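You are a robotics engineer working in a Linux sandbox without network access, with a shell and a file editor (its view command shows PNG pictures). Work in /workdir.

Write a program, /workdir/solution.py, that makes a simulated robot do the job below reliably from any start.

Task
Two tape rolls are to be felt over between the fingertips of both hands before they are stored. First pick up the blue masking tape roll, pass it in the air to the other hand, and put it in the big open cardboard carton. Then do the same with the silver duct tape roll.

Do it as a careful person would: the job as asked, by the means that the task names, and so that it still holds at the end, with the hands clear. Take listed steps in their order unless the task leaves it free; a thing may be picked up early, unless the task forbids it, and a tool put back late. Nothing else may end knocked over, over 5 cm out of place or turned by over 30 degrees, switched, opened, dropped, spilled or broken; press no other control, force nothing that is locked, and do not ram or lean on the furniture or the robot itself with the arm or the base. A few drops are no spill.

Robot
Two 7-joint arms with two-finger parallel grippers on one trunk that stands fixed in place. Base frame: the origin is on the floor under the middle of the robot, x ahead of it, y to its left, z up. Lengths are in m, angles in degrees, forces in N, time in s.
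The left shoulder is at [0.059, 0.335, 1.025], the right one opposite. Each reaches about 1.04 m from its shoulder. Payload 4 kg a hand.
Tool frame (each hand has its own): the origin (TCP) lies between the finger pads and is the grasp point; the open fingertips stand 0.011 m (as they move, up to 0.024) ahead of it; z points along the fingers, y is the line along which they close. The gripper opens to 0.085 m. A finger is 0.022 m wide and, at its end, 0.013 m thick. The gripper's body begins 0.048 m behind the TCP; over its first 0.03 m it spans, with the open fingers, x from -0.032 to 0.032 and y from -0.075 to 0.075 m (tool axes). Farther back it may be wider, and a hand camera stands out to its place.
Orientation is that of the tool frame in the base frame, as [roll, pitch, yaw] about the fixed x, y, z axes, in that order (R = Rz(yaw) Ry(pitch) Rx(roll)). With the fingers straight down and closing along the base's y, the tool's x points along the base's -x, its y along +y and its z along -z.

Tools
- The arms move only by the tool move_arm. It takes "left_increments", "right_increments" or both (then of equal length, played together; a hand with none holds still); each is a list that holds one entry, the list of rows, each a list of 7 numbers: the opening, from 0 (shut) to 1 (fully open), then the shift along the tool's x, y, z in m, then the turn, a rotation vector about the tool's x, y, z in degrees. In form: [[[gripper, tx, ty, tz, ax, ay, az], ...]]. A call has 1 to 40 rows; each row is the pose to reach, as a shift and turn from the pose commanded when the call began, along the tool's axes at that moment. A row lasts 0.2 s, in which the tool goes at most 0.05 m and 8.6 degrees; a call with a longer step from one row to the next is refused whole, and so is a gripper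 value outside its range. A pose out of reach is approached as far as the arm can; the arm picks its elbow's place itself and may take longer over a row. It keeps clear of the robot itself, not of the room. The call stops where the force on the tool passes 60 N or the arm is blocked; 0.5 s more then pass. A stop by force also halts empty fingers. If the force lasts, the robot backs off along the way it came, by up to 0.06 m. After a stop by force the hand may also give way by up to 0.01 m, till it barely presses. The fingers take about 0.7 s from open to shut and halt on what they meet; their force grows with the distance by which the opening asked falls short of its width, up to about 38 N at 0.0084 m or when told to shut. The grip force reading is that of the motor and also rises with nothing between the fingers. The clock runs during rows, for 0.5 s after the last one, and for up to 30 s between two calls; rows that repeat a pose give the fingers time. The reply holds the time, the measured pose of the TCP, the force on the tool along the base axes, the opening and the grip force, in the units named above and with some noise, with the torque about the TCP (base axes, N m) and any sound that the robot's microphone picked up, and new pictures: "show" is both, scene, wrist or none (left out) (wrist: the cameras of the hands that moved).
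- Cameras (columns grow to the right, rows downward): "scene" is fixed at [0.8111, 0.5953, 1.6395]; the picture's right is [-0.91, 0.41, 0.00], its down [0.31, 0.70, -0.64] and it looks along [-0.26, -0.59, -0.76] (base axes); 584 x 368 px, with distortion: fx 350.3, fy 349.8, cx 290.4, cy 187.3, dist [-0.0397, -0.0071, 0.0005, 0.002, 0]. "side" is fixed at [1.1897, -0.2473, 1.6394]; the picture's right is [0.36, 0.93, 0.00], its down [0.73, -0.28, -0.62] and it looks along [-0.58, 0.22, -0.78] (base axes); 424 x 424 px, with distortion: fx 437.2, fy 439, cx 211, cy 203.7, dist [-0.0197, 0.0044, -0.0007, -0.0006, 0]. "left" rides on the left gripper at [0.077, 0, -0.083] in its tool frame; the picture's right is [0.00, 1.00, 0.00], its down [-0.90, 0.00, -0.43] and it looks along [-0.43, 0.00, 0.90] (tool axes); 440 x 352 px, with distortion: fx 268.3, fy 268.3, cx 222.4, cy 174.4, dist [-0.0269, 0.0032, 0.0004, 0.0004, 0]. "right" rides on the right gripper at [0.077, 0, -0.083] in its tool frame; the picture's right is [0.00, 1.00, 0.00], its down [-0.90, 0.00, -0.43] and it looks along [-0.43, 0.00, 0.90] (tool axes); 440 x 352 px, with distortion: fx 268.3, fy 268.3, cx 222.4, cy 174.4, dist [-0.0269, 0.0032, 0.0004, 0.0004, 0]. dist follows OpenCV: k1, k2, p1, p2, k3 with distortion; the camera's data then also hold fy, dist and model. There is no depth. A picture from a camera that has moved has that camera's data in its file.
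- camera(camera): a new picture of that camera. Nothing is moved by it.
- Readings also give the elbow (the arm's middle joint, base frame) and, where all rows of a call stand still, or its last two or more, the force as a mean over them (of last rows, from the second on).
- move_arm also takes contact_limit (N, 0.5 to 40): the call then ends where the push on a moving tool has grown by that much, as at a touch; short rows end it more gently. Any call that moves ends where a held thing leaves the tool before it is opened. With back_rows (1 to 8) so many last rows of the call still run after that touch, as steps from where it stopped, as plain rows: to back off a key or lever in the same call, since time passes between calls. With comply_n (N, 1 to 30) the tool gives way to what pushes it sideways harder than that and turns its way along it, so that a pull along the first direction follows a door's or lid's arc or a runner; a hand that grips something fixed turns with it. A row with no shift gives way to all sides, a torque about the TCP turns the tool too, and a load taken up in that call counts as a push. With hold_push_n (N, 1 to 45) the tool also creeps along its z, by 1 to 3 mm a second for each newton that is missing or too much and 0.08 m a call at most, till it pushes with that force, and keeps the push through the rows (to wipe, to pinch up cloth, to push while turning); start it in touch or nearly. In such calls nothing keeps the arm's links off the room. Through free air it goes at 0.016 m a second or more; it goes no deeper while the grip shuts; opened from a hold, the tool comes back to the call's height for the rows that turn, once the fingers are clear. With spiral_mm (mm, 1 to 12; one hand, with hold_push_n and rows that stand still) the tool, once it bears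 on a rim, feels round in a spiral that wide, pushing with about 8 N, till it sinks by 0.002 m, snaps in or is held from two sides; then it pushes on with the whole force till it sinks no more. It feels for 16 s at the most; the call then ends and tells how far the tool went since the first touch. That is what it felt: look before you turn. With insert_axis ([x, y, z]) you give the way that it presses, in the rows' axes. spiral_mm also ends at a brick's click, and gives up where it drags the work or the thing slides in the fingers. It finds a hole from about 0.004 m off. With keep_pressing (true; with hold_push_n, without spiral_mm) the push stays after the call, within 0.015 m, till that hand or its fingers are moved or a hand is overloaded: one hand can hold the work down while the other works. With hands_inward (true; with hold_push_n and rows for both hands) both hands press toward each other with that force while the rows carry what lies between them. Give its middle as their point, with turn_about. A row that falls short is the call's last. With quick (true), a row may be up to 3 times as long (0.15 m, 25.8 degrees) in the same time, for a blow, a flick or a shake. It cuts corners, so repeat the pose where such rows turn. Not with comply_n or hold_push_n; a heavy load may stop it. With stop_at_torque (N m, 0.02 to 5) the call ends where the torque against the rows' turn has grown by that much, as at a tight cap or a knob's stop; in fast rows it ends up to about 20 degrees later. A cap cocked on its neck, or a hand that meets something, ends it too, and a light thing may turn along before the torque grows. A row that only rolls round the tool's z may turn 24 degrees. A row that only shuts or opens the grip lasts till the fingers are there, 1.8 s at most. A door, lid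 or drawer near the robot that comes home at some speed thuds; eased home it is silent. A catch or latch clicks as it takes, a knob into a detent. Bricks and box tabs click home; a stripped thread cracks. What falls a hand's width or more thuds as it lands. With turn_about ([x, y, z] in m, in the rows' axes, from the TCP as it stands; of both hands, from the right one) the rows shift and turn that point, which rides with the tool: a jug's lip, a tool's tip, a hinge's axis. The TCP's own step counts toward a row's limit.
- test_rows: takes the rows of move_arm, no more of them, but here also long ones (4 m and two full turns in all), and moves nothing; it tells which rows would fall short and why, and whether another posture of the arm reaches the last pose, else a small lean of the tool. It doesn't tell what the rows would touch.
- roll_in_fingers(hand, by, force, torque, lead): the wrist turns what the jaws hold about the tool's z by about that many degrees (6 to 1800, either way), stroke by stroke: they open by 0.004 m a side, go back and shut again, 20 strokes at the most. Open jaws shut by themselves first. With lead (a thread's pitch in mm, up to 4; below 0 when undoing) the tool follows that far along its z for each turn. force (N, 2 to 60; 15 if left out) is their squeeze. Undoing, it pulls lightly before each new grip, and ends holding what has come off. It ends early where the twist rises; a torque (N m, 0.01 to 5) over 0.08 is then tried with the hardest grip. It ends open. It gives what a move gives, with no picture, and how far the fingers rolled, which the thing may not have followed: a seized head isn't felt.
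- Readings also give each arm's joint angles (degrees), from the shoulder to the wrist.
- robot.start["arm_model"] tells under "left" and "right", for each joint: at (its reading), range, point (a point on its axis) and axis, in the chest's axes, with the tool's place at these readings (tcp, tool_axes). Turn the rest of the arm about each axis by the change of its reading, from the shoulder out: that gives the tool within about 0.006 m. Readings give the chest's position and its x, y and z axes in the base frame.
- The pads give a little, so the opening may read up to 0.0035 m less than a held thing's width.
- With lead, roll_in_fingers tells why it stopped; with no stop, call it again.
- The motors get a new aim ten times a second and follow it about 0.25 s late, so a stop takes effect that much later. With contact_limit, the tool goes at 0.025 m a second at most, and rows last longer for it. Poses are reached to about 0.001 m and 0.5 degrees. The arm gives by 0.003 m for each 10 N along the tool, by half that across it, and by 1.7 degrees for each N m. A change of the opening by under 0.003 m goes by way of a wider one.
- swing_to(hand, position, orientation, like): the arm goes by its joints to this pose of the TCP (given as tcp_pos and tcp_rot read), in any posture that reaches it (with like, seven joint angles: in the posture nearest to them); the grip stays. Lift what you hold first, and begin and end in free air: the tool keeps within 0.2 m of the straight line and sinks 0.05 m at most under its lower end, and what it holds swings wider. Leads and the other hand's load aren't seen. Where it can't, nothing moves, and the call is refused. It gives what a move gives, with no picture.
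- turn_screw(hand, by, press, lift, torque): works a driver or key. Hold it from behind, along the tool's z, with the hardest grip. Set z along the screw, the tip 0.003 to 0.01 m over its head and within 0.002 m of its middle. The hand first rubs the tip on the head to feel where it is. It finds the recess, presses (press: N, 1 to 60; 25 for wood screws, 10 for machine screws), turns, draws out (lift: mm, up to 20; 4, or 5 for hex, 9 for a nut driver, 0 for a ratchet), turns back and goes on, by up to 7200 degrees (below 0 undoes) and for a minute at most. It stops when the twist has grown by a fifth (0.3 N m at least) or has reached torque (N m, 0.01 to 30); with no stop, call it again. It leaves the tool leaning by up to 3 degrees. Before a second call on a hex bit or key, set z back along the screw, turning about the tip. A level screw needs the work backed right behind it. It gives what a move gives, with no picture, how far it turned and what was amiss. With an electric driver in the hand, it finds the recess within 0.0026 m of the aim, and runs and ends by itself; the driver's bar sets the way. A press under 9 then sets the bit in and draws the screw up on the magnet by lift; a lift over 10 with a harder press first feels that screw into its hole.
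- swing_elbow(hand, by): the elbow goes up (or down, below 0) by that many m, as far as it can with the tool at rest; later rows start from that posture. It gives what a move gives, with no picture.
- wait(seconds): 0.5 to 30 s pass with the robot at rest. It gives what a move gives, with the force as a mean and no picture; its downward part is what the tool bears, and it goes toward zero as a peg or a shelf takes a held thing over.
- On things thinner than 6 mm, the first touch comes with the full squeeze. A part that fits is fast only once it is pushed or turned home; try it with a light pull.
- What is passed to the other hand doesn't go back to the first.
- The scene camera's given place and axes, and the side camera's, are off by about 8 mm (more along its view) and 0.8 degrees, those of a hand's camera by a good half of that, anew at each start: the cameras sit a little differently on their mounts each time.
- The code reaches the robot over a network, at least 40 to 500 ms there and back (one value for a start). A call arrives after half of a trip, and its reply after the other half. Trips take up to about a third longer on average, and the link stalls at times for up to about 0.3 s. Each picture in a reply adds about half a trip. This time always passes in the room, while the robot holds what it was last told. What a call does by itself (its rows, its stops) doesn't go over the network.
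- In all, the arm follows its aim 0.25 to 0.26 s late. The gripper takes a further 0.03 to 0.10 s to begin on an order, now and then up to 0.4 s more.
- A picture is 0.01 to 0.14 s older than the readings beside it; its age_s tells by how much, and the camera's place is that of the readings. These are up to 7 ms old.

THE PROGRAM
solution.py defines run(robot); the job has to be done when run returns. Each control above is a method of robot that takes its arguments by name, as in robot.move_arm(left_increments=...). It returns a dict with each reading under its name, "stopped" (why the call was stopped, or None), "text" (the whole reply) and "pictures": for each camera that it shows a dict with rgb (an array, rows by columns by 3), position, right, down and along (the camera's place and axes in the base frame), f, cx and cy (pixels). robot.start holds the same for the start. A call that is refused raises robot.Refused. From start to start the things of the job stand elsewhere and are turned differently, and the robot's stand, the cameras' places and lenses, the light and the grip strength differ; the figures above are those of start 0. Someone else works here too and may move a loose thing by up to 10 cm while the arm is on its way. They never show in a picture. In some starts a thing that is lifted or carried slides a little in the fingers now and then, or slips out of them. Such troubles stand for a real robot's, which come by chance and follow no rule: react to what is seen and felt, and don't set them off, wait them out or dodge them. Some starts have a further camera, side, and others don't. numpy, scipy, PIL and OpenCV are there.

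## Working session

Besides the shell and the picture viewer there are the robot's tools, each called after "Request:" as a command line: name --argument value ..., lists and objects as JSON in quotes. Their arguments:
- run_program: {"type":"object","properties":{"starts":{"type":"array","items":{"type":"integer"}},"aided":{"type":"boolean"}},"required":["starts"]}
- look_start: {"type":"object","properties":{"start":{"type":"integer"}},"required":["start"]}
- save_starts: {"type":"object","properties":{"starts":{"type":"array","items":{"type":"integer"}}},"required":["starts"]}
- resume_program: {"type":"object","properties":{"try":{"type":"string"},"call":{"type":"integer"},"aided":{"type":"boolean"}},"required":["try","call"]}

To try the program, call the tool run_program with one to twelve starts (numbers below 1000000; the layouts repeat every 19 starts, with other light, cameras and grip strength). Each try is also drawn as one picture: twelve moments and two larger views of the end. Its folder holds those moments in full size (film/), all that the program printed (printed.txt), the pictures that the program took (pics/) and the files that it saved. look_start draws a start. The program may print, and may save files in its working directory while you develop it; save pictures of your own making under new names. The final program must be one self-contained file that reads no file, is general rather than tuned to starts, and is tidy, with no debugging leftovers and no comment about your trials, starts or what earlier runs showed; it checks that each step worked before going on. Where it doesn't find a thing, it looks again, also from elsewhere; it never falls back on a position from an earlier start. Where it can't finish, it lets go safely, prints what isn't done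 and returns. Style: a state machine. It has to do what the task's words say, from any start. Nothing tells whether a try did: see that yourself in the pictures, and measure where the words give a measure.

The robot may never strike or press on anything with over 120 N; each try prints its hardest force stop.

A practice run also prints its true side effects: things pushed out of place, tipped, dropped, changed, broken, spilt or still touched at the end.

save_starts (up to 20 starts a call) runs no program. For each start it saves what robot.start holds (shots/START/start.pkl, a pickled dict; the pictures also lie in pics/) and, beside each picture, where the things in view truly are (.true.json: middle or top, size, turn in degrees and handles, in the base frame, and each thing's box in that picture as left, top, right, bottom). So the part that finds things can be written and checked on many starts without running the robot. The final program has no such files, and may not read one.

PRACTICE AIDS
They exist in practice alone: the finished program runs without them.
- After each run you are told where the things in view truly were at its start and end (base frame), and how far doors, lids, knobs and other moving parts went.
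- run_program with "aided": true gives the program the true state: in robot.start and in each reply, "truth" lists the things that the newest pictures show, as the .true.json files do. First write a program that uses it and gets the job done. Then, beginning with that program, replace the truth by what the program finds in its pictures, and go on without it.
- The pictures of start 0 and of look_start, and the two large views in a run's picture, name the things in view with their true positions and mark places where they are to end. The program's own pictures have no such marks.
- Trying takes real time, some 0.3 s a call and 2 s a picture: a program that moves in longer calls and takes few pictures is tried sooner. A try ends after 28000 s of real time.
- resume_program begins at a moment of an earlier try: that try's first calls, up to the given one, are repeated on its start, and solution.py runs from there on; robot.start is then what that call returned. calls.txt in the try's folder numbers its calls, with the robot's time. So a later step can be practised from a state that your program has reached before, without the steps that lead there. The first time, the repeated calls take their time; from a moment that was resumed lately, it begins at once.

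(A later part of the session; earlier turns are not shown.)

Request:
run_program --starts '[1,2,3,4,5,6,7,8]' --aided true

```text
start 1: the program ran to its end; ended at 124 s after 81 calls; force stops 0; side effects: none; picture: runs/004_start1/film.png
truly, at the start (base frame, m): masking tape middle [0.748, 0.119, 0.722], turned -30.0 degrees; carton top [0.675, -0.49, 0.716], turned 91.0 degrees; duct tape middle [0.763, 0.349, 0.734], turned -81.0 degrees
truly, at the end (base frame, m): masking tape middle [0.695, -0.535, 0.728], turned 42.0 degrees; carton top [0.675, -0.49, 0.716], turned 91.0 degrees; duct tape middle [0.695, -0.537, 0.765], turned 75.0 degrees; open cardboard box middle [0.678, -0.488, 0.785], turned 91.0 degrees; marker cap middle [0.85, -0.539, 0.72], turned 179.0 degrees; black marker pen middle [0.848, -0.589, 0.719], turned 180.0 degrees; order card middle [0.95, -0.665, 0.71], turned -2.0 degrees
truly, parts that move: left side wall turns from 0 (shut) to 90 (open) degrees: 2.2 at the start, 2.2 to 2.2 on the way, 2.2 at the end; left back corner flap turns from 0 (shut) to 90 (open) degrees: 0.1 at the start, 0.1 to 0.1 on the way, 0.1 at the end; left back corner flap tab turns from 0 (shut) to 60 (open) degrees: -0 at the start, -0 to -0 on the way, -0 at the end; left front corner flap turns from 0 (shut) to 90 (open) degrees: 1.1 at the start, 1.1 to 1.1 on the way, 1.1 at the end; left front corner flap tab turns from 0 (shut) to 60 (open) degrees: -0 at the start, -0 to -0 on the way, -0 at the end; left front corner flap turns from 0 (shut) to 90 (open) degrees: 3.6 at the start, 3.6 to 3.6 on the way, 3.6 at the end; left front corner flap tab turns from 0 (shut) to 60 (open) degrees: 0 at the start, 0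 to 0 on the way, 0 at the end; left front corner flap turns from 0 (shut) to 90 (open) degrees: 178.2 at the start, 178.2 to 178.2 on the way, 178.2 at the end
967] 90 1.0
t=87.0 right p=[ 0.6195 -0.0354  1.0328] err=0.0014,0.3 w=0.0516 gf=0.0 F=[-1.4, 0.2, -0.8] T=[0.05, 0.0, -0.05] j=[-24.3, 113.2, -130.3, 80.7, 56.8, 58.6, 141.8] stop=None
t=89.0 right p=[0.6205 0.0558 1.0118] err=0.0029,0.2 w=0.0516 gf=0.0 F=[1.1, 0.5, 0.8] T=[-0.02, -0.01, 0.03] j=[-15.8, 113.7, -127.4, 79.1, 60.9, 50.5, 142.1] stop=None
   TRUE duct tape [0.621, 0.133, 0.967] 90 1.0
t=91.8 right p=[0.6209 0.1145 1.0123] err=0.0020,0.3 w=0.0516 gf=0.1 F=[-0.3, -0.1, 0.5] T=[0.0, -0.01, 0.04] j=[-9.6, 112.4, -126.5, 76.4, 63.2, 45.9, 141.3] stop=None
t=93.3 right p=[0.6205 0.1144 1.0131] err=0.0011,0.1 w=0.0195 gf=39.6 F=[0.0, -0.8, 2.9] T=[0.03, -0.07, 0.0] j=[-9.6, 112.5, -126.6, 76.5, 63.2, 45.8, 141.5] stop=None
t=95.9 left p=[0.621  0.1514 0.9203] err=0.0017,0.2 w=0.0512 gf=0.1 F=[-0.1, -0.7, 0.0] T=[0.03, 0.01, -0.04] j=[-31.3, 125.8, -138.2, 74.2, 59.1, 77.6, 154.3] stop=None
t=97.7 left p=[0.6205 0.2318 0.9203] err=0.0019,0.1 w=0.0512 gf=0.0 F=[-0.6, 0.4, -0.3] T=[-0.04, 0.01, 0.03] j=[-36.3, 124.0, -141.1, 68.2, 56.6, 87.2, 156.9] stop=None
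   TRUE duct tape [0.62, 0.133, 0.965] 90 2.0
t=102.4 left p=[0.5001 0.3516 1.0499] err=0.0016,0.1 w=0.0512 gf=0.1 F=[-0.1, 0.1, -0.3] T=[-0.03, -0.01, -0.01] j=[-44.2, 53.2, -100.6, 81.9, 54.0, 103.4, 134.3] stop=None
   TRUE carton [0.675, -0.49, 0.716] None 91.0
t=108.3 right p=[ 0.693  -0.4894  0.9998] err=0.0021,0.2 w=0.0185 gf=40.1 F=[-0.5, 0.1, -0.8] T=[0.11, 0.01, 0.0] j=[-25.4, 70.4, -106.1, 28.0, 94.5, 114.6, 175.4] stop=None
   TRUE duct tape [0.693, -0.536, 0.98] 180 77.0
t=111.5 right p=[ 0.6951 -0.4899  0.9006] err=0.0006,0.2 w=0.0185 gf=40.1 F=[0.0, -0.5, 0.2] T=[0.08, -0.02, -0.01] j=[-32.2, 76.9, -97.2, 43.7, 85.9, 104.1, 167.1] stop=None
t=117.3 right p=[ 0.6949 -0.4906  0.7913] err=0.0433,0.1 w=0.0181 gf=39.8 F=[-0.4, 0.1, 0.5] T=[-0.02, 0.12, -0.02] j=[-35.0, 86.2, -95.3, 51.5, 90.4, 96.5, 163.2] stop=stopped in row 25 (right hand): the force on the tool changed by as much as was asked; the commanded pose now lies on the row's line, as far along as the tool got
t=119.4 right p=[ 0.6945 -0.4902  0.7902] err=0.0012,0.0 w=0.0344 gf=0.1 F=[-0.2, 0.0, 0.2] T=[-0.01, 0.02, 0.0] j=[-35.1, 86.3, -95.2, 51.9, 90.4, 96.4, 162.9] stop=None
t=121.9 right p=[ 0.6934 -0.4903  1.0002] err=0.0498,0.6 w=0.0344 gf=0.0 F=[0.8, 0.1, 0.8] T=[0.02, -0.02, -0.01] j=[-25.8, 69.0, -99.5, 27.7, 88.0, 112.7, 175.3] stop=None
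   TRUE duct tape [0.695, -0.537, 0.765] 180 75.0

start 2: the program ran to its end; ended at 11 s after 14 calls; force stops 0; side effects: none; picture: runs/004_start2/film.png
truly, at the start (base frame, m): masking tape middle [0.741, -0.053, 0.722], turned 82.0 degrees; carton top [0.674, -0.302, 0.716], turned 85.0 degrees; duct tape middle [0.794, 0.24, 0.734], turned 173.0 degrees; open cardboard box middle [0.677, -0.3, 0.785], turned 85.0 degrees
truly, at the end (base frame, m): masking tape middle [0.741, -0.053, 0.722], turned 82.0 degrees; carton top [0.674, -0.302, 0.716], turned 85.0 degrees; duct tape middle [0.794, 0.24, 0.734], turned 173.0 degrees; mobile phone middle [0.903, -0.05, 0.715], turned -20.0 degrees; left front corner flap tab middle [0.984, -0.084, 0.741], turned to -0.0 degrees (shut 0.0, open 60.0); left front corner flap middle [1.0, -0.068, 0.742], turned to 3.6 degrees (shut 0.0, open 90.0); left front corner flap middle [1.002, -0.063, 0.74], turned to 1.1 degrees (shut 0.0, open 90.0); open cardboard box middle [0.677, -0.3, 0.785], turned 85.0 degrees; front wall middle [1.0, -0.168, 0.74], turned to 0.0 degrees (shut 0.0, open 90.0); left side wall front tab middle [1.048, -0.051, 0.742], turned to -0.0 degrees (shut 0.0, open 60.0); left side wall front tab middle [1.018, 0.158, 0.726], turned to -0.0 degrees (shut 0.0, open 60.0); right front corner flap tab middle [0.986, -0.253, 0.74], turned to 0.1 degrees (shut 0.0, open 60.0); left side wall middle [1.035, 0.198, 0.726], turned to 2.2 degrees (shut 0.0, open 90.0); left side wall middle [1.088, -0.068, 0.741], turned to 2.5 degrees (shut 0.0, open 90.0); left side wall middle [1.089, -0.064, 0.739], turned to 0.5 degrees (shut 0.0, open 90.0); left front corner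 flap tab middle [1.083, 0.093, 0.726], turned to 0.0 degrees (shut 0.0, open 60.0)
truly, parts that move: left front corner flap tab turns from 0 (shut) to 60 (open) degrees: -0 at the start, -0 to -0 on the way, -0 at the end; left front corner flap turns from 0 (shut) to 90 (open) degrees: 3.6 at the start, 3.6 to 3.6 on the way, 3.6 at the end; left front corner flap turns from 0 (shut) to 90 (open) degrees: 1.1 at the start, 1.1 to 1.1 on the way, 1.1 at the end; front wall turns from 0 (shut) to 90 (open) degrees: 0 at the start, 0 to 0 on the way, 0 at the end; left side wall front tab turns from 0 (shut) to 60 (open) degrees: -0 at the start, -0 to -0 on the way, -0 at the end; left side wall front tab turns from 0 (shut) to 60 (open) degrees: -0 at the start, -0 to -0 on the way, -0 at the end; left front corner flap tab turns from 0 (shut) to 60 (open) degrees: -0 at the start, -0 to -0 on the way, -0 at the end; left side wall turns from 0 (shut) to 90 (open) degrees: 2.2 at the start, 2.2 to 2.2 on the way, 2.2 at the end
   TRUE masking tape [0.741, -0.053, 0.722] 0 82.0
t=2.9 left p=[0.6803 0.0211 0.9623] err=0.0739,0.2 w=0.0512 gf=0.1 F=[-0.1, -0.5, 0.4] T=[-0.01, 0.0, 0.0] j=[26.2, 70.3, -23.3, 1.1, 23.0, 108.5, 153.4] stop=None
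   TRUE masking tape [0.741, -0.053, 0.722] 0 82.0
t=4.5 left p=[0.695  0.0143 0.9185] err=0.1287,0.5 w=0.0512 gf=0.1 F=[0.3, -0.3, -0.1] T=[-0.03, -0.01, -0.03] j=[26.1, 73.9, -22.9, 1.1, 22.6, 104.6, 153.4] stop=None
   TRUE masking tape [0.741, -0.053, 0.722] 0 82.0
t=7.8 left p=[0.7139 0.0066 0.8358] err=0.1013,0.8 w=0.0512 gf=0.1 F=[-0.3, -0.8, 0.9] T=[0.01, -0.03, -0.03] j=[26.2, 80.1, -12.4, 1.7, 12.6, 97.5, 153.5] stop=None
t=9.4 left p=[0.7136 0.0067 0.8352] err=0.0007,0.1 w=0.0 gf=32.4 F=[-1.1, -0.4, -0.3] T=[-0.02, 0.01, 0.02] j=[26.1, 80.2, -12.5, 1.6, 12.5, 97.5, 153.6] stop=None
t=10.4 left p=[0.7142 0.0058 0.8379] err=0.0513,0.2 w=0.0 gf=32.4 F=[-0.2, -0.1, 0.5] T=[-0.02, 0.0, 0.03] j=[26.2, 80.1, -12.5, 1.3, 12.5, 97.7, 153.6] stop=None
   TRUE masking tape [0.741, -0.053, 0.722] 0 82.0
LOST lift

start 3: the program ran to its end; ended at 94 s after 81 calls; force stops 0; side effects: none; picture: runs/004_start3/film.png
truly, at the start (base frame, m): masking tape middle [0.664, 0.061, 0.722], turned -141.0 degrees; carton top [0.743, -0.238, 0.716], turned 92.0 degrees; duct tape middle [0.702, 0.306, 0.734], turned -35.0 degrees; open cardboard box middle [0.746, -0.236, 0.785], turned 92.0 degrees
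truly, at the end (base frame, m): masking tape middle [0.763, -0.274, 0.728], turned 142.0 degrees; carton top [0.743, -0.238, 0.716], turned 92.0 degrees; duct tape middle [0.759, -0.28, 0.765], turned 40.0 degrees; open cardboard box middle [0.746, -0.236, 0.785], turned 92.0 degrees; right front corner flap tab middle [0.936, -0.203, 0.74], turned to 0.1 degrees (shut 0.0, open 60.0); right front corner flap middle [0.95, -0.213, 0.739], turned to 0.0 degrees (shut 0.0, open 90.0); right front corner flap middle [0.952, -0.218, 0.74], turned to 0.0 degrees (shut 0.0, open 90.0); front wall middle [0.95, -0.118, 0.74], turned to 0.0 degrees (shut 0.0, open 90.0); right side wall front tab middle [1.0, -0.234, 0.74], turned to 0.1 degrees (shut 0.0, open 60.0); left front corner flap tab middle [0.934, -0.034, 0.741], turned to -0.0 degrees (shut 0.0, open 60.0); marker cap middle [0.801, -0.489, 0.72], turned 179.0 degrees; mobile phone middle [0.853, 0.0, 0.715], turned -20.0 degrees; right side wall middle [1.04, -0.217, 0.74], turned to 0.0 degrees (shut 0.0, open 90.0); left front corner flap middle [0.95, -0.018, 0.742], turned to 3.6 degrees (shut 0.0, open 90.0); left front corner flap middle [0.952, -0.013, 0.74], turned to 1.1 degrees (shut 0.0, open 90.0); box blank middle [1.039, -0.117, 0.74], turned -179.0 degrees
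truly, parts that move: left front corner flap tab turns from 0 (shut) to 60 (open) degrees: -0 at the start, -0 to -0 on the way, -0 at the end; left front corner flap turns from 0 (shut) to 90 (open) degrees: 3.6 at the start, 3.6 to 3.6 on the way, 3.6 at the end; left front corner flap turns from 0 (shut) to 90 (open) degrees: 1.1 at the start, 1.1 to 1.1 on the way, 1.1 at the end; left side wall front tab turns from 0 (shut) to 60 (open) degrees: -0 at the start, -0 to -0 on the way, -0 at the end; left side wall turns from 0 (shut) to 90 (open) degrees: 2.2 at the start, 2.2 to 2.2 on the way, 2.2 at the end; left side wall rear tab turns from 0 (shut) to 60 (open) degrees: -0 at the start, -0 to -0 on the way, -0 at the end; front wall turns from 0 (shut) to 90 (open) degrees: 0 at the start, 0 to 0 on the way, 0 at the end; left front corner flap tab turns from 0 (shut) to 60 (open) degrees: 0 at the start, 0 to 0 on the way, 0 at the end
  TRUE duct tape [0.62, 0.131, 0.968] 90 0.0
t=63.8 right p=[ 0.621  -0.0356  1.034 ] err=0.0011,0.4 w=0.0505 gf=0.2 F=[-0.2, 0.1, 0.1] T=[0.04, 0.0, -0.01] j=[-32.5, 98.5, -102.8, 80.4, 22.2, 45.0, 164.3] stop=None
t=65.3 right p=[0.6212 0.0548 1.0139] err=0.0014,0.2 w=0.0505 gf=0.1 F=[0.5, -0.9, 0.0] T=[0.01, -0.01, 0.02] j=[-22.6, 101.3, -103.7, 79.0, 28.7, 37.6, 161.7] stop=None
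   TRUE duct tape [0.62, 0.131, 0.968] 90 0.0
t=67.2 right p=[0.6211 0.115  1.0136] err=0.0015,0.3 w=0.0505 gf=0.1 F=[0.6, -0.2, 0.2] T=[0.02, 0.0, 0.06] j=[-15.8, 100.5, -103.1, 76.2, 29.4, 33.2, 161.4] stop=None
t=68.5 right p=[0.6204 0.1152 1.0143] err=0.0013,0.1 w=0.021 gf=36.3 F=[0.1, 0.0, 1.4] T=[0.0, 0.0, -0.01] j=[-15.8, 100.5, -103.1, 76.3, 29.3, 33.2, 161.3] stop=None
t=70.2 left p=[0.6206 0.1496 0.9217] err=0.0018,0.4 w=0.0512 gf=0.1 F=[0.1, -0.2, 0.8] T=[0.02, 0.01, 0.02] j=[-42.1, 111.2, -103.7, 74.4, 27.6, 61.6, 172.9] stop=None
t=71.6 left p=[0.62   0.23   0.9206] err=0.0006,0.5 w=0.0512 gf=0.2 F=[0.2, -0.7, 0.6] T=[0.04, -0.01, 0.02] j=[-47.3, 110.2, -104.4, 68.4, 25.6, 72.3, 174.9] stop=None
   TRUE duct tape [0.621, 0.131, 0.966] 90 0.0
t=75.3 left p=[0.4993 0.3494 1.0506] err=0.0011,0.5 w=0.0512 gf=0.1 F=[-0.2, 0.2, 1.3] T=[0.0, 0.0, 0.02] j=[-45.9, 45.0, -89.6, 82.2, 45.1, 94.8, 141.6] stop=None
   TRUE carton [0.743, -0.238, 0.716] None 92.0
t=79.4 right p=[ 0.7384 -0.1791  1.0032] err=0.0639,15.3 w=0.021 gf=35.7 F=[0.1, 0.3, 0.1] T=[0.11, -0.02, 0.0] j=[4.5, 68.0, -66.3, 4.4, 49.0, 106.8, 165.9] stop=None
   TRUE duct tape [0.739, -0.22, 0.975] 165 34.0
t=82.0 right p=[ 0.7625 -0.238   0.8991] err=0.0010,0.1 w=0.021 gf=35.7 F=[0.3, 0.3, 0.3] T=[0.07, -0.02, -0.02] j=[-7.2, 73.2, -65.9, 21.3, 46.9, 93.4, 166.0] stop=None
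t=87.1 right p=[ 0.7633 -0.2399  0.8044] err=0.0564,0.8 w=0.021 gf=36.0 F=[0.7, -1.6, -0.3] T=[-0.08, -0.01, 0.02] j=[-10.8, 78.7, -65.4, 31.6, 49.3, 82.6, 163.1] stop=stopped in row 22 (right hand): the force on the tool changed by as much as was asked; the commanded pose now lies on the row's line, as far along as the tool got
t=88.9 right p=[ 0.7627 -0.2387  0.8042] err=0.0014,0.4 w=0.0344 gf=0.1 F=[0.0, -0.1, -1.1] T=[0.03, -0.02, 0.0] j=[-10.8, 78.8, -65.5, 31.3, 49.1, 82.8, 163.2] stop=None
t=92.9 right p=[ 0.7614 -0.2392  0.9583] err=0.0917,0.6 w=0.0344 gf=0.0 F=[-0.3, -0.5, -0.1] T=[0.02, 0.02, 0.01] j=[0.6, 71.3, -22.8, 1.6, 7.1, 105.6, 174.2] stop=None
   TRUE duct tape [0.759, -0.28, 0.765] 180 40.0

start 4: the program ran to its end; ended at 108 s after 81 calls; force stops 0; side effects: none; picture: runs/004_start4/film.png
truly, at the start (base frame, m): masking tape middle [0.679, -0.008, 0.722], turned -154.0 degrees; carton top [0.67, -0.28, 0.716], turned -90.0 degrees; duct tape middle [0.71, 0.292, 0.734], turned -106.0 degrees
truly, at the end (base frame, m): masking tape middle [0.692, -0.326, 0.728], turned 157.0 degrees; carton top [0.67, -0.28, 0.716], turned -90.0 degrees; duct tape middle [0.687, -0.326, 0.765], turned 105.0 degrees; open cardboard box middle [0.667, -0.282, 0.785], turned -90.0 degrees; right front corner flap tab middle [0.936, -0.203, 0.74], turned to 0.1 degrees (shut 0.0, open 60.0); marker cap middle [0.8, -0.489, 0.72], turned 179.0 degrees; right front corner flap middle [0.952, -0.218, 0.74], turned to 0.0 degrees (shut 0.0, open 90.0); front wall middle [0.95, -0.118, 0.74], turned to 0.0 degrees (shut 0.0, open 90.0); black marker pen middle [0.798, -0.539, 0.719], turned 180.0 degrees; right side wall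 front tab middle [1.0, -0.235, 0.74], turned to 0.1 degrees (shut 0.0, open 60.0)
truly, parts that move: left front corner flap tab turns from 0 (shut) to 60 (open) degrees: -0 at the start, -0 to -0 on the way, -0 at the end; left front corner flap turns from 0 (shut) to 90 (open) degrees: 3.6 at the start, 3.6 to 3.6 on the way, 3.6 at the end; left front corner flap turns from 0 (shut) to 90 (open) degrees: 1.1 at the start, 1.1 to 1.1 on the way, 1.1 at the end; front wall turns from 0 (shut) to 90 (open) degrees: 0 at the start, 0 to 0 on the way, 0 at the end; front wall turns from 0 (shut) to 90 (open) degrees: 0 at the start, 0 to 0 on the way, 0 at the end; left side wall front tab turns from 0 (shut) to 60 (open) degrees: -0 at the start, -0 to -0 on the way, -0 at the end; right front corner flap tab turns from 0 (shut) to 60 (open) degrees: 0.1 at the start, 0.1 to 0.1 on the way, 0.1 at the end; left side wall turns from 0 (shut) to 90 (open) degrees: 2.5 at the start, 2.5 to 2.5 on the way, 2.5 at the end
.133, 0.968] 90 180.0
t=76.9 right p=[ 0.6185 -0.0346  1.0359] err=0.0028,0.2 w=0.0507 gf=0.1 F=[-0.4, -1.2, -0.6] T=[0.02, 0.03, -0.04] j=[-32.3, 98.8, -103.4, 80.6, 23.0, 45.2, 163.6] stop=None
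t=78.8 right p=[0.6185 0.0544 1.0161] err=0.0026,0.2 w=0.0507 gf=0.1 F=[0.1, -1.2, -0.3] T=[0.01, 0.0, -0.01] j=[-23.0, 100.5, -102.8, 79.4, 27.2, 37.3, 162.5] stop=None
   TRUE duct tape [0.62, 0.133, 0.968] 90 180.0
t=81.2 right p=[0.6188 0.1152 1.0136] err=0.0017,0.3 w=0.0507 gf=0.0 F=[-0.5, 0.2, 0.9] T=[-0.02, -0.01, 0.0] j=[-16.0, 100.1, -102.3, 76.5, 28.0, 33.0, 162.5] stop=None
t=82.6 right p=[0.6193 0.1151 1.0135] err=0.0014,0.5 w=0.018 gf=44.4 F=[1.9, 0.8, 1.6] T=[0.03, -0.37, -0.06] j=[-15.9, 100.5, -102.6, 76.5, 28.1, 32.9, 163.0] stop=None
t=84.8 left p=[0.6211 0.1504 0.9209] err=0.0015,0.4 w=0.0515 gf=0.0 F=[0.2, 0.2, 0.1] T=[0.0, -0.03, 0.0] j=[-41.8, 111.4, -104.1, 73.6, 27.7, 62.6, 172.8] stop=None
t=86.3 left p=[0.6192 0.2316 0.9191] err=0.0020,0.3 w=0.0515 gf=0.0 F=[0.4, -0.6, 0.1] T=[-0.06, -0.01, -0.01] j=[-47.1, 110.4, -104.7, 67.8, 25.8, 73.3, 174.9] stop=None
   TRUE duct tape [0.619, 0.134, 0.966] 90 180.0
t=90.5 left p=[0.5003 0.3497 1.052 ] err=0.0020,0.2 w=0.0515 gf=0.0 F=[0.3, 0.1, -0.4] T=[0.0, -0.02, -0.01] j=[-45.4, 45.8, -90.4, 81.4, 46.0, 96.2, 141.2] stop=None
   TRUE carton [0.67, -0.28, 0.716] None -90.0
t=94.2 right p=[ 0.69   -0.2782  0.9998] err=0.0018,0.5 w=0.018 gf=43.6 F=[0.0, -0.1, 0.7] T=[0.07, 0.01, 0.03] j=[-10.8, 59.1, -65.1, 37.5, 52.0, 100.8, 156.3] stop=None
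   TRUE duct tape [0.69, -0.325, 0.982] 180 105.0
t=96.8 right p=[ 0.6883 -0.2799  0.8988] err=0.0021,0.4 w=0.018 gf=43.5 F=[-1.5, -0.2, 0.2] T=[0.1, -0.01, -0.01] j=[-15.7, 63.3, -62.9, 52.6, 52.5, 87.1, 150.3] stop=None
t=102.8 right p=[ 0.6876 -0.2791  0.7834] err=0.0355,0.3 w=0.018 gf=43.9 F=[0.7, 0.2, 0.0] T=[0.06, 0.06, 0.0] j=[-17.0, 71.2, -60.2, 60.1, 57.8, 75.7, 145.9] stop=stopped in row 26 (right hand): the force on the tool changed by as much as was asked; the commanded pose now lies on the row's line, as far along as the tool got
t=103.9 right p=[ 0.6866 -0.2799  0.7834] err=0.0013,0.0 w=0.0344 gf=0.0 F=[-0.6, -0.1, 0.2] T=[0.03, 0.01, 0.02] j=[-17.1, 71.1, -60.2, 60.4, 57.8, 75.6, 145.8] stop=None
t=106.5 right p=[ 0.6895 -0.2808  1.0521] err=0.0023,0.1 w=0.0344 gf=0.2 F=[0.5, -0.4, -0.4] T=[-0.05, 0.01, 0.04] j=[-5.7, 57.3, -61.1, 24.8, 50.8, 108.8, 162.6] stop=None
   TRUE duct tape [0.687, -0.326, 0.765] 180 105.0

start 5: the program ran to its end; ended at 83 s after 81 calls; force stops 0; side effects: none; picture: runs/004_start5/film.png
truly, at the start (base frame, m): masking tape middle [0.618, 0.064, 0.722], turned 144.0 degrees; carton top [0.598, -0.182, 0.716], turned -172.0 degrees; duct tape middle [0.686, 0.366, 0.734], turned -68.0 degrees; open cardboard box middle [0.596, -0.18, 0.785], turned -172.0 degrees
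truly, at the end (base frame, m): masking tape middle [0.626, -0.242, 0.769], turned -144.0 degrees; carton top [0.598, -0.184, 0.716], turned -172.0 degrees; duct tape middle [0.578, -0.139, 0.775], turned -30.0 degrees; open cardboard box middle [0.596, -0.181, 0.785], turned -172.0 degrees; right front corner flap tab middle [0.886, -0.153, 0.74], turned to 0.1 degrees (shut 0.0, open 60.0); right front corner flap middle [0.9, -0.163, 0.739], turned to 0.0 degrees (shut 0.0, open 90.0); right front corner flap middle [0.902, -0.168, 0.74], turned to 0.0 degrees (shut 0.0, open 90.0); front wall middle [0.9, -0.068, 0.74], turned to 0.0 degrees (shut 0.0, open 90.0); marker cap middle [0.75, -0.439, 0.72], turned 179.0 degrees; mobile phone middle [0.803, 0.05, 0.715], turned -20.0 degrees
truly, parts that move: left front corner flap tab turns from 0 (shut) to 60 (open) degrees: -0 at the start, -0 to -0 on the way, -0 at the end; left front corner flap turns from 0 (shut) to 90 (open) degrees: 3.6 at the start, 3.6 to 3.6 on the way, 3.6 at the end; left front corner flap turns from 0 (shut) to 90 (open) degrees: 1.1 at the start, 1.1 to 1.1 on the way, 1.1 at the end; left side wall front tab turns from 0 (shut) to 60 (open) degrees: -0 at the start, -0 to -0 on the way, -0 at the end; front wall turns from 0 (shut) to 90 (open) degrees: 0 at the start, 0 to 0 on the way, 0 at the end; left side wall front tab turns from 0 (shut) to 60 (open) degrees: -0 at the start, -0 to -0 on the way, -0 at the end; right front corner flap tab turns from 0 (shut) to 60 (open) degrees: 0.1 at the start, 0.1 to 0.1 on the way, 0.1 at the end; left side wall turns from 0 (shut) to 90 (open) degrees: 2.2 at the start, 2.2 to 2.2 on the way, 2.2 at the end
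.131, 0.967] 90 0.0
t=58.9 right p=[ 0.6213 -0.0363  1.036 ] err=0.0024,0.3 w=0.0507 gf=0.1 F=[0.3, -0.9, 0.3] T=[0.01, 0.0, 0.0] j=[-32.5, 98.1, -102.2, 79.9, 20.5, 45.4, 165.2] stop=None
t=61.1 right p=[0.6214 0.0517 1.0163] err=0.0035,0.3 w=0.0507 gf=0.0 F=[0.1, -0.1, 0.1] T=[0.0, -0.05, 0.0] j=[-23.0, 100.7, -102.9, 78.8, 26.7, 37.9, 162.8] stop=None
   TRUE duct tape [0.621, 0.131, 0.967] 90 0.0
t=63.0 right p=[0.6215 0.1129 1.0154] err=0.0023,0.3 w=0.0507 gf=0.0 F=[-0.8, -0.9, -0.7] T=[0.02, -0.03, 0.0] j=[-16.0, 100.1, -102.5, 75.9, 27.4, 33.5, 162.6] stop=None
t=65.0 right p=[0.6215 0.1127 1.0146] err=0.0021,0.2 w=0.0202 gf=28.6 F=[-1.1, -0.1, 0.2] T=[-0.02, -0.02, 0.04] j=[-16.1, 100.1, -102.4, 76.0, 27.4, 33.5, 162.5] stop=None
t=66.6 left p=[0.6211 0.1509 0.9205] err=0.0015,0.3 w=0.0514 gf=0.0 F=[0.6, 0.1, 1.0] T=[0.0, -0.01, -0.02] j=[135.1, -113.5, 73.7, 77.3, 31.6, 63.3, 169.5] stop=None
t=68.0 left p=[0.6194 0.2307 0.92  ] err=0.0009,0.3 w=0.0514 gf=0.1 F=[0.5, -0.2, 0.6] T=[-0.05, 0.03, 0.02] j=[130.1, -112.8, 72.0, 71.6, 30.0, 74.0, 171.2] stop=None
   TRUE duct tape [0.621, 0.131, 0.968] 90 0.0
t=71.8 left p=[0.4998 0.3496 1.0506] err=0.0007,0.5 w=0.0514 gf=0.1 F=[-0.3, -0.4, -0.4] T=[-0.03, 0.01, -0.01] j=[130.5, -47.5, 84.3, 84.9, 47.7, 97.7, 138.9] stop=None
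   TRUE carton [0.598, -0.183, 0.716] None -172.0
t=75.4 right p=[ 0.6193 -0.1845  1.0012] err=0.0023,0.6 w=0.0194 gf=28.5 F=[-0.1, -0.8, -0.3] T=[0.09, 0.0, 0.01] j=[-9.2, 52.4, -65.1, 56.2, 45.4, 93.7, 139.9] stop=None
   TRUE duct tape [0.619, -0.231, 0.982] 179 71.0
t=77.5 right p=[ 0.6183 -0.184   0.9017] err=0.0020,0.4 w=0.0194 gf=28.9 F=[-0.3, -0.4, 2.1] T=[-0.19, 0.01, -0.04] j=[-11.3, 57.6, -62.8, 67.8, 49.2, 81.3, 134.7] stop=None
t=78.6 right p=[ 0.6186 -0.1844  0.8997] err=0.1517,0.7 w=0.0194 gf=28.9 F=[0.6, -0.1, -0.3] T=[-0.22, -0.14, -0.01] j=[-10.9, 57.6, -62.2, 67.9, 49.4, 81.2, 134.4] stop=stopped in row 3 (right hand): the force on the tool changed by as much as was asked; the commanded pose now lies on the row's line, as far along as the tool got
t=80.4 right p=[ 0.6185 -0.1835  0.8987] err=0.0013,0.9 w=0.0334 gf=0.1 F=[-1.3, -0.3, 0.1] T=[0.01, -0.02, 0.03] j=[-11.2, 57.8, -62.5, 67.7, 49.1, 81.1, 135.1] stop=None
t=82.3 right p=[ 0.618  -0.1848  1.0503] err=0.0018,0.9 w=0.0334 gf=0.0 F=[1.3, -0.3, -1.4] T=[0.0, 0.06, -0.04] j=[-6.6, 50.2, -65.0, 48.6, 44.7, 100.5, 142.9] stop=None
   TRUE duct tape [0.578, -0.139, 0.775] 53 -30.0

start 6: the program ran to its end; ended at 105 s after 81 calls; force stops 0; side effects: none; picture: runs/004_start6/film.png
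truly, at the start (base frame, m): masking tape middle [0.684, -0.032, 0.722], turned 101.0 degrees; carton top [0.642, -0.35, 0.716], turned -175.0 degrees; duct tape middle [0.741, 0.255, 0.734], turned 128.0 degrees; open cardboard box middle [0.64, -0.348, 0.785], turned -175.0 degrees
truly, at the end (base frame, m): masking tape middle [0.668, -0.398, 0.728], turned -103.0 degrees; carton top [0.644, -0.353, 0.716], turned -176.0 degrees; duct tape middle [0.668, -0.399, 0.788], turned -164.0 degrees; open cardboard box middle [0.641, -0.351, 0.785], turned -176.0 degrees; marker cap middle [0.8, -0.539, 0.72], turned 179.0 degrees; right front corner flap tab middle [0.936, -0.253, 0.74], turned to 0.1 degrees (shut 0.0, open 60.0); right front corner flap middle [0.952, -0.268, 0.74], turned to 0.0 degrees (shut 0.0, open 90.0); right front corner flap middle [0.95, -0.263, 0.739], turned to 0.0 degrees (shut 0.0, open 90.0); black marker pen middle [0.798, -0.589, 0.719], turned 180.0 degrees
truly, parts that move: left front corner flap tab turns from 0 (shut) to 60 (open) degrees: -0 at the start, -0 to -0 on the way, -0 at the end; left front corner flap turns from 0 (shut) to 90 (open) degrees: 3.6 at the start, 3.6 to 3.6 on the way, 3.6 at the end; left front corner flap turns from 0 (shut) to 90 (open) degrees: 1.1 at the start, 1.1 to 1.1 on the way, 1.1 at the end; left side wall front tab turns from 0 (shut) to 60 (open) degrees: -0 at the start, -0 to -0 on the way, -0 at the end; front wall turns from 0 (shut) to 90 (open) degrees: 0 at the start, 0 to 0 on the way, 0 at the end; front wall turns from 0 (shut) to 90 (open) degrees: 0 at the start, 0 to 0 on the way, 0 at the end; left side wall turns from 0 (shut) to 90 (open) degrees: 2.2 at the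 start, 2.2 to 2.2 on the way, 2.2 at the end; left side wall turns from 0 (shut) to 90 (open) degrees: 2.5 at the start, 2.5 to 2.5 on the way, 2.5 at the end
] 90 180.0
t=77.8 right p=[ 0.6181 -0.0369  1.0333] err=0.0022,0.4 w=0.0513 gf=0.1 F=[-0.2, 0.4, -0.4] T=[0.03, 0.03, -0.01] j=[-32.5, 99.4, -103.5, 80.4, 22.9, 45.6, 164.2] stop=None
t=79.8 right p=[0.6174 0.0553 1.0126] err=0.0032,0.4 w=0.0513 gf=0.1 F=[0.4, -0.3, -0.2] T=[0.03, -0.02, -0.02] j=[-23.0, 100.6, -101.7, 79.3, 24.9, 37.1, 164.8] stop=None
   TRUE duct tape [0.62, 0.131, 0.971] 90 180.0
t=83.0 right p=[0.6177 0.1147 1.0153] err=0.0027,0.3 w=0.0513 gf=0.1 F=[0.0, 0.2, -0.4] T=[-0.03, -0.01, -0.02] j=[-16.2, 99.7, -101.4, 76.6, 25.5, 32.7, 164.3] stop=None
t=84.4 right p=[0.6187 0.1133 1.0165] err=0.0029,0.8 w=0.02 gf=33.7 F=[0.9, -1.0, 2.2] T=[0.05, -0.35, -0.02] j=[-16.3, 99.7, -101.5, 76.7, 25.7, 32.5, 164.6] stop=None
t=86.6 left p=[0.6203 0.1518 0.9244] err=0.0048,0.4 w=0.0507 gf=0.1 F=[0.5, 0.6, -0.1] T=[-0.02, 0.0, 0.0] j=[-42.4, 110.9, -103.5, 74.7, 27.3, 61.5, 172.5] stop=None
t=88.2 left p=[0.621  0.231  0.9225] err=0.0029,0.2 w=0.0507 gf=0.1 F=[-0.1, -0.3, -0.1] T=[0.0, -0.06, -0.03] j=[-46.9, 110.5, -105.6, 67.8, 26.5, 73.2, 174.1] stop=None
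   TRUE duct tape [0.618, 0.132, 0.968] 90 180.0
t=92.5 left p=[0.4986 0.3504 1.0512] err=0.0019,0.6 w=0.0507 gf=0.0 F=[-0.6, 0.5, 0.5] T=[-0.01, -0.01, 0.0] j=[-46.3, 45.5, -90.8, 82.5, 45.8, 95.2, 141.1] stop=None
   TRUE carton [0.642, -0.351, 0.716] None -176.0
t=96.3 right p=[ 0.6592 -0.3512  1.0002] err=0.0028,0.4 w=0.02 gf=34.2 F=[-1.1, 2.0, -0.1] T=[0.04, -0.02, 0.02] j=[-23.4, 55.9, -68.1, 50.0, 50.3, 96.9, 157.6] stop=None
   TRUE duct tape [0.66, -0.399, 0.982] 179 -129.0
t=99.0 right p=[ 0.6596 -0.3516  0.9013] err=0.0028,0.1 w=0.02 gf=33.7 F=[0.1, -0.1, -1.2] T=[-0.05, 0.03, -0.06] j=[-26.2, 60.7, -64.9, 61.9, 52.5, 84.4, 152.7] stop=None
t=100.3 right p=[ 0.6598 -0.352   0.8998] err=0.1518,0.6 w=0.02 gf=33.7 F=[-0.3, -0.3, -0.4] T=[-0.14, 0.07, -0.03] j=[-25.9, 61.2, -65.5, 61.6, 53.5, 85.2, 152.2] stop=stopped in row 3 (right hand): the force on the tool changed by as much as was asked; the commanded pose now lies on the row's line, as far along as the tool got
t=101.5 right p=[ 0.661  -0.351   0.8998] err=0.0016,0.7 w=0.0345 gf=0.0 F=[-0.9, 0.0, -0.5] T=[-0.01, 0.01, 0.0] j=[-26.3, 61.2, -65.8, 61.9, 53.4, 84.6, 152.3] stop=None
t=103.5 right p=[ 0.6636 -0.352   1.0505] err=0.0020,0.7 w=0.0345 gf=0.1 F=[-0.9, 0.5, 0.0] T=[0.02, 0.03, -0.04] j=[-19.2, 54.2, -67.4, 39.3, 50.7, 104.6, 161.9] stop=None
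   TRUE duct tape [0.668, -0.399, 0.788] 110 -164.0

start 7: the program ran to its end; ended at 63 s after 54 calls; force stops 0; side effects: none; picture: runs/004_start7/film.png
truly, at the start (base frame, m): masking tape middle [0.716, -0.004, 0.722], turned -42.0 degrees; carton top [0.668, -0.398, 0.716], turned 95.0 degrees; duct tape middle [0.786, 0.283, 0.734], turned 35.0 degrees
truly, at the end (base frame, m): masking tape middle [0.689, -0.443, 0.728], turned 45.0 degrees; carton top [0.668, -0.398, 0.716], turned 95.0 degrees; duct tape middle [0.853, 0.228, 0.734], turned 34.0 degrees; wrapped mint middle [0.882, 0.448, 0.714], turned -145.0 degrees; packing tape roll middle [0.942, 0.475, 0.732], turned 10.0 degrees; left side wall middle [1.035, 0.248, 0.726], turned to 2.2 degrees (shut 0.0, open 90.0); left back corner flap middle [1.05, 0.334, 0.727], turned to 0.1 degrees (shut 0.0, open 90.0); open cardboard box middle [0.671, -0.396, 0.785], turned 95.0 degrees; left lid side flap middle [1.049, 0.424, 0.742], turned to -0.0 degrees (shut 0.0, open 90.0); left lid corner flap middle [1.051, 0.485, 0.77], turned to -0.0 degrees (shut 0.0, open 90.0); mobile phone middle [0.903, 0.0, 0.715], turned -20.0 degrees; back wall middle [1.136, 0.336, 0.727], turned to 5.3 degrees (shut 0.0, open 90.0); left front corner flap middle [1.098, 0.16, 0.726], turned to 178.2 degrees (shut 0.0, open 90.0); box blank middle [1.135, 0.247, 0.724], turned -91.0 degrees; lid panel middle [1.137, 0.426, 0.743], turned to 6.8 degrees (shut 0.0, open 90.0); marker cap middle [0.85, -0.489, 0.72], turned 179.0 degrees
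truly, parts that move: left front corner flap tab turns from 0 (shut) to 60 (open) degrees: -0 at the start, -0 to -0 on the way, -0 at the end; left front corner flap turns from 0 (shut) to 90 (open) degrees: 3.6 at the start, 3.6 to 3.6 on the way, 3.6 at the end; left front corner flap turns from 0 (shut) to 90 (open) degrees: 1.1 at the start, 1.1 to 1.1 on the way, 1.1 at the end; front wall turns from 0 (shut) to 90 (open) degrees: 0 at the start, 0 to 0 on the way, 0 at the end; left side wall front tab turns from 0 (shut) to 60 (open) degrees: -0 at the start, -0 to -0 on the way, -0 at the end; right front corner flap tab turns from 0 (shut) to 60 (open) degrees: 0.1 at the start, 0.1 to 0.1 on the way, 0.1 at the end; left side wall turns from 0 (shut) to 90 (open) degrees: 2.5 at the start, 2.5 to 2.5 on the way, 2.5 at the end; left side wall turns from 0 (shut) to 90 (open) degrees: 0.5 at the start, 0.5 to 0.5 on the way, 0.5 at the end
 j=[-47.2, 109.7, -103.5, 68.2, 24.6, 72.2, 175.4] stop=None
   TRUE masking tape [0.621, 0.125, 0.968] 90 -3.0
t=33.2 left p=[0.4992 0.3496 1.0521] err=0.0023,0.2 w=0.0511 gf=0.2 F=[-0.3, 0.5, 0.0] T=[0.03, -0.01, 0.02] j=[-45.5, 44.0, -88.1, 81.8, 44.3, 94.5, 142.5] stop=None
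   TRUE carton [0.668, -0.398, 0.716] None 95.0
t=36.8 right p=[ 0.6886 -0.3979  1.0007] err=0.0009,0.3 w=0.0167 gf=27.8 F=[-0.2, 0.2, 0.1] T=[0.01, 0.0, 0.0] j=[-21.8, 59.7, -67.4, 37.3, 54.1, 101.6, 167.0] stop=None
   TRUE masking tape [0.688, -0.444, 0.994] 178 44.0
t=39.9 right p=[ 0.6893 -0.3994  0.9005] err=0.0020,0.3 w=0.0167 gf=27.7 F=[-0.2, -0.5, -0.3] T=[0.05, 0.0, -0.05] j=[-26.7, 64.8, -66.7, 51.5, 55.9, 89.1, 160.8] stop=None
t=47.6 right p=[ 0.6884 -0.3978  0.7401] err=0.0051,0.2 w=0.0167 gf=27.3 F=[0.9, -0.2, 0.9] T=[0.03, 0.04, 0.0] j=[-28.1, 75.9, -61.7, 60.5, 62.6, 73.6, 155.2] stop=stopped in row 34 (right hand): the force on the tool changed by as much as was asked; the commanded pose now lies on the row's line, as far along as the tool got
t=48.7 right p=[ 0.6883 -0.3978  0.74  ] err=0.0001,0.1 w=0.0337 gf=0.1 F=[-0.1, -0.5, -0.2] T=[0.02, 0.02, 0.02] j=[-28.1, 75.9, -61.7, 60.5, 62.6, 73.6, 155.2] stop=None
t=52.4 right p=[ 0.6887 -0.3981  1.049 ] err=0.0012,0.1 w=0.0337 gf=0.0 F=[-0.1, -0.3, 0.4] T=[-0.01, 0.01, 0.0] j=[-16.9, 58.0, -64.6, 25.5, 53.8, 108.7, 172.6] stop=None
   TRUE masking tape [0.689, -0.443, 0.728] 180 45.0
   TRUE duct tape [0.786, 0.283, 0.734] 0 35.0
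t=56.0 left p=[0.756  0.335  0.9456] err=0.0342,0.1 w=0.0511 gf=0.2 F=[0.2, -0.2, 1.0] T=[-0.03, 0.01, -0.04] j=[-3.0, 71.2, -65.0, 7.5, 63.0, 105.5, 175.9] stop=None
   TRUE duct tape [0.786, 0.283, 0.734] 0 35.0
t=58.1 left p=[0.7854 0.3277 0.7995] err=0.0024,0.1 w=0.0511 gf=0.0 F=[0.9, -1.2, 0.6] T=[0.05, -0.02, 0.0] j=[-4.1, 82.2, -66.8, 12.3, 65.7, 92.8, 172.8] stop=None
   TRUE duct tape [0.853, 0.228, 0.734] 0 34.0
t=59.9 left p=[0.7903 0.3235 0.7956] err=0.0905,0.1 w=0.0511 gf=0.1 F=[-0.3, -0.8, 0.1] T=[0.01, 0.02, -0.02] j=[-0.8, 83.8, -66.4, 4.6, 66.0, 94.2, 176.5] stop=None
t=61.2 left p=[0.7902 0.3235 0.7952] err=0.0004,0.0 w=0.0 gf=21.8 F=[0.4, 0.6, -0.4] T=[0.01, 0.01, -0.01] j=[-0.8, 83.9, -66.4, 4.6, 66.0, 94.2, 176.5] stop=None
t=62.4 left p=[0.7908 0.3223 0.7963] err=0.1145,0.1 w=0.0 gf=21.8 F=[-0.1, 0.2, 0.0] T=[0.01, 0.04, -0.02] j=[-0.7, 83.8, -66.4, 4.5, 66.1, 94.2, 176.5] stop=None
   TRUE duct tape [0.853, 0.228, 0.734] 0 34.0
LOST lift

start 8: the program ran to its end; ended at 81 s after 57 calls; force stops 0; side effects: none; picture: runs/004_start8/film.png
truly, at the start (base frame, m): masking tape middle [0.694, 0.085, 0.722], turned 99.0 degrees; carton top [0.67, -0.293, 0.716], turned -164.0 degrees; duct tape middle [0.72, 0.3, 0.734], turned -90.0 degrees; open cardboard box middle [0.667, -0.291, 0.785], turned -164.0 degrees
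truly, at the end (base frame, m): masking tape middle [0.697, -0.348, 0.77], turned -119.0 degrees; carton top [0.67, -0.294, 0.716], turned -164.0 degrees; duct tape middle [0.64, -0.055, 0.734], turned -105.0 degrees; open cardboard box middle [0.667, -0.292, 0.785], turned -164.0 degrees; mobile phone middle [0.853, 0.0, 0.715], turned -20.0 degrees; marker cap middle [0.8, -0.489, 0.72], turned 179.0 degrees; left side wall front tab middle [0.968, 0.208, 0.726], turned to -0.0 degrees (shut 0.0, open 60.0); right front corner flap tab middle [0.936, -0.203, 0.74], turned to 0.1 degrees (shut 0.0, open 60.0); left front corner flap tab middle [0.934, -0.034, 0.741], turned to -0.0 degrees (shut 0.0, open 60.0); left front corner flap middle [0.952, -0.013, 0.74], turned to 1.1 degrees (shut 0.0, open 90.0); left front corner flap middle [0.95, -0.018, 0.742], turned to 3.6 degrees (shut 0.0, open 90.0); right front corner flap middle [0.952, -0.218, 0.74], turned to 0.0 degrees (shut 0.0, open 90.0); wrapped mint middle [0.832, 0.448, 0.714], turned -145.0 degrees; left side wall rear tab middle [0.969, 0.288, 0.726], turned to -0.0 degrees (shut 0.0, open 60.0); left side wall middle [0.985, 0.248, 0.726], turned to 2.2 degrees (shut 0.0, open 90.0); black marker pen middle [0.798, -0.539, 0.719], turned 180.0 degrees
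truly, parts that move: left front corner flap tab turns from 0 (shut) to 60 (open) degrees: -0 at the start, -0 to -0 on the way, -0 at the end; left side wall front tab turns from 0 (shut) to 60 (open) degrees: -0 at the start, -0 to -0 on the way, -0 at the end; left front corner flap turns from 0 (shut) to 90 (open) degrees: 3.6 at the start, 3.6 to 3.6 on the way, 3.6 at the end; left front corner flap turns from 0 (shut) to 90 (open) degrees: 1.1 at the start, 1.1 to 1.1 on the way, 1.1 at the end; left side wall turns from 0 (shut) to 90 (open) degrees: 2.2 at the start, 2.2 to 2.2 on the way, 2.2 at the end; left side wall rear tab turns from 0 (shut) to 60 (open) degrees: -0 at the start, -0 to -0 on the way, -0 at the end; left side wall front tab turns from 0 (shut) to 60 (open) degrees: -0 at the start, -0 to -0 on the way, -0 at the end; left front corner flap tab turns from 0 (shut) to 60 (open) degrees: 0 at the start, 0 to 0 on the way, 0 at the end
0
t=48.6 right p=[ 0.6898 -0.2928  1.0013] err=0.0013,0.1 w=0.0176 gf=42.7 F=[0.2, 0.0, -0.9] T=[0.06, 0.0, -0.03] j=[-12.3, 58.9, -65.4, 38.0, 52.4, 100.9, 157.5] stop=None
   TRUE masking tape [0.69, -0.338, 0.986] 179 -102.0
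t=52.2 right p=[ 0.6897 -0.2942  0.9   ] err=0.0012,0.2 w=0.0176 gf=43.0 F=[0.1, 0.3, -1.4] T=[0.03, -0.03, 0.03] j=[-16.9, 63.4, -63.3, 52.3, 52.9, 87.4, 151.9] stop=None
t=54.1 right p=[ 0.6898 -0.2927  0.8878] err=0.1528,0.2 w=0.0176 gf=42.3 F=[0.2, 0.6, -0.2] T=[-0.03, -0.01, -0.02] j=[-16.9, 64.0, -62.7, 53.4, 53.1, 86.0, 151.4] stop=stopped in row 4 (right hand): the force on the tool changed by as much as was asked; the commanded pose now lies on the row's line, as far along as the tool got
t=55.5 right p=[ 0.6899 -0.2929  0.8879] err=0.0002,0.0 w=0.0342 gf=0.1 F=[0.6, -0.4, -0.4] T=[0.03, 0.02, 0.02] j=[-16.9, 64.0, -62.7, 53.4, 53.1, 86.0, 151.4] stop=None
t=57.8 right p=[ 0.6901 -0.2931  1.0506] err=0.0006,0.1 w=0.0342 gf=0.1 F=[-0.5, -0.7, 0.8] T=[0.04, -0.01, 0.01] j=[-7.1, 57.1, -60.5, 25.8, 50.0, 108.1, 163.8] stop=None
   TRUE masking tape [0.697, -0.348, 0.77] 123 -119.0
   TRUE duct tape [0.72, 0.3, 0.734] 0 -90.0
t=62.4 left p=[0.7204 0.3465 0.9297] err=0.0007,0.3 w=0.0514 gf=0.0 F=[0.0, 0.7, 0.2] T=[0.06, -0.03, 0.01] j=[-16.0, 66.8, -68.9, 36.4, 59.7, 97.2, 162.2] stop=None
   TRUE duct tape [0.72, 0.3, 0.734] 0 -90.0
t=65.5 left p=[0.7195 0.3464 0.7995] err=0.0009,0.2 w=0.0514 gf=0.0 F=[0.0, -0.4, 0.4] T=[0.02, -0.01, 0.0] j=[-20.2, 74.8, -66.6, 49.4, 63.2, 83.3, 155.7] stop=None
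   TRUE duct tape [0.72, 0.3, 0.734] 0 -90.0
t=68.9 left p=[0.7197 0.3471 0.7518] err=0.0004,0.1 w=0.0514 gf=0.0 F=[0.1, 0.7, 1.0] T=[-0.03, -0.03, 0.0] j=[-20.6, 78.5, -65.9, 51.0, 65.7, 79.3, 154.4] stop=None
t=70.7 left p=[0.7195 0.3471 0.7516] err=0.0006,0.1 w=0.0212 gf=42.8 F=[0.1, 0.0, -0.3] T=[-0.06, -0.17, -0.01] j=[-20.6, 78.6, -65.9, 51.0, 65.6, 79.3, 154.5] stop=None
t=73.8 left p=[0.7195 0.347  0.8798] err=0.0005,0.3 w=0.0212 gf=42.1 F=[-0.1, 0.2, -2.7] T=[0.14, 0.0, 0.0] j=[-18.5, 69.4, -68.5, 43.5, 60.8, 91.2, 158.7] stop=None
   TRUE duct tape [0.72, 0.3, 0.863] 0 -91.0
t=79.0 left p=[0.6203 0.1541 0.9181] err=0.0045,2.4 w=0.0001 gf=25.7 F=[1.0, -0.2, 0.4] T=[0.0, -0.04, -0.02] j=[-42.6, 109.2, -102.2, 74.3, 27.8, 62.1, 171.9] stop=stopped in row 13 (left hand): the held thing left the tool; the commanded pose is now the measured one
   TRUE duct tape [0.64, -0.055, 0.734] 0 -105.0
LOST turn
```

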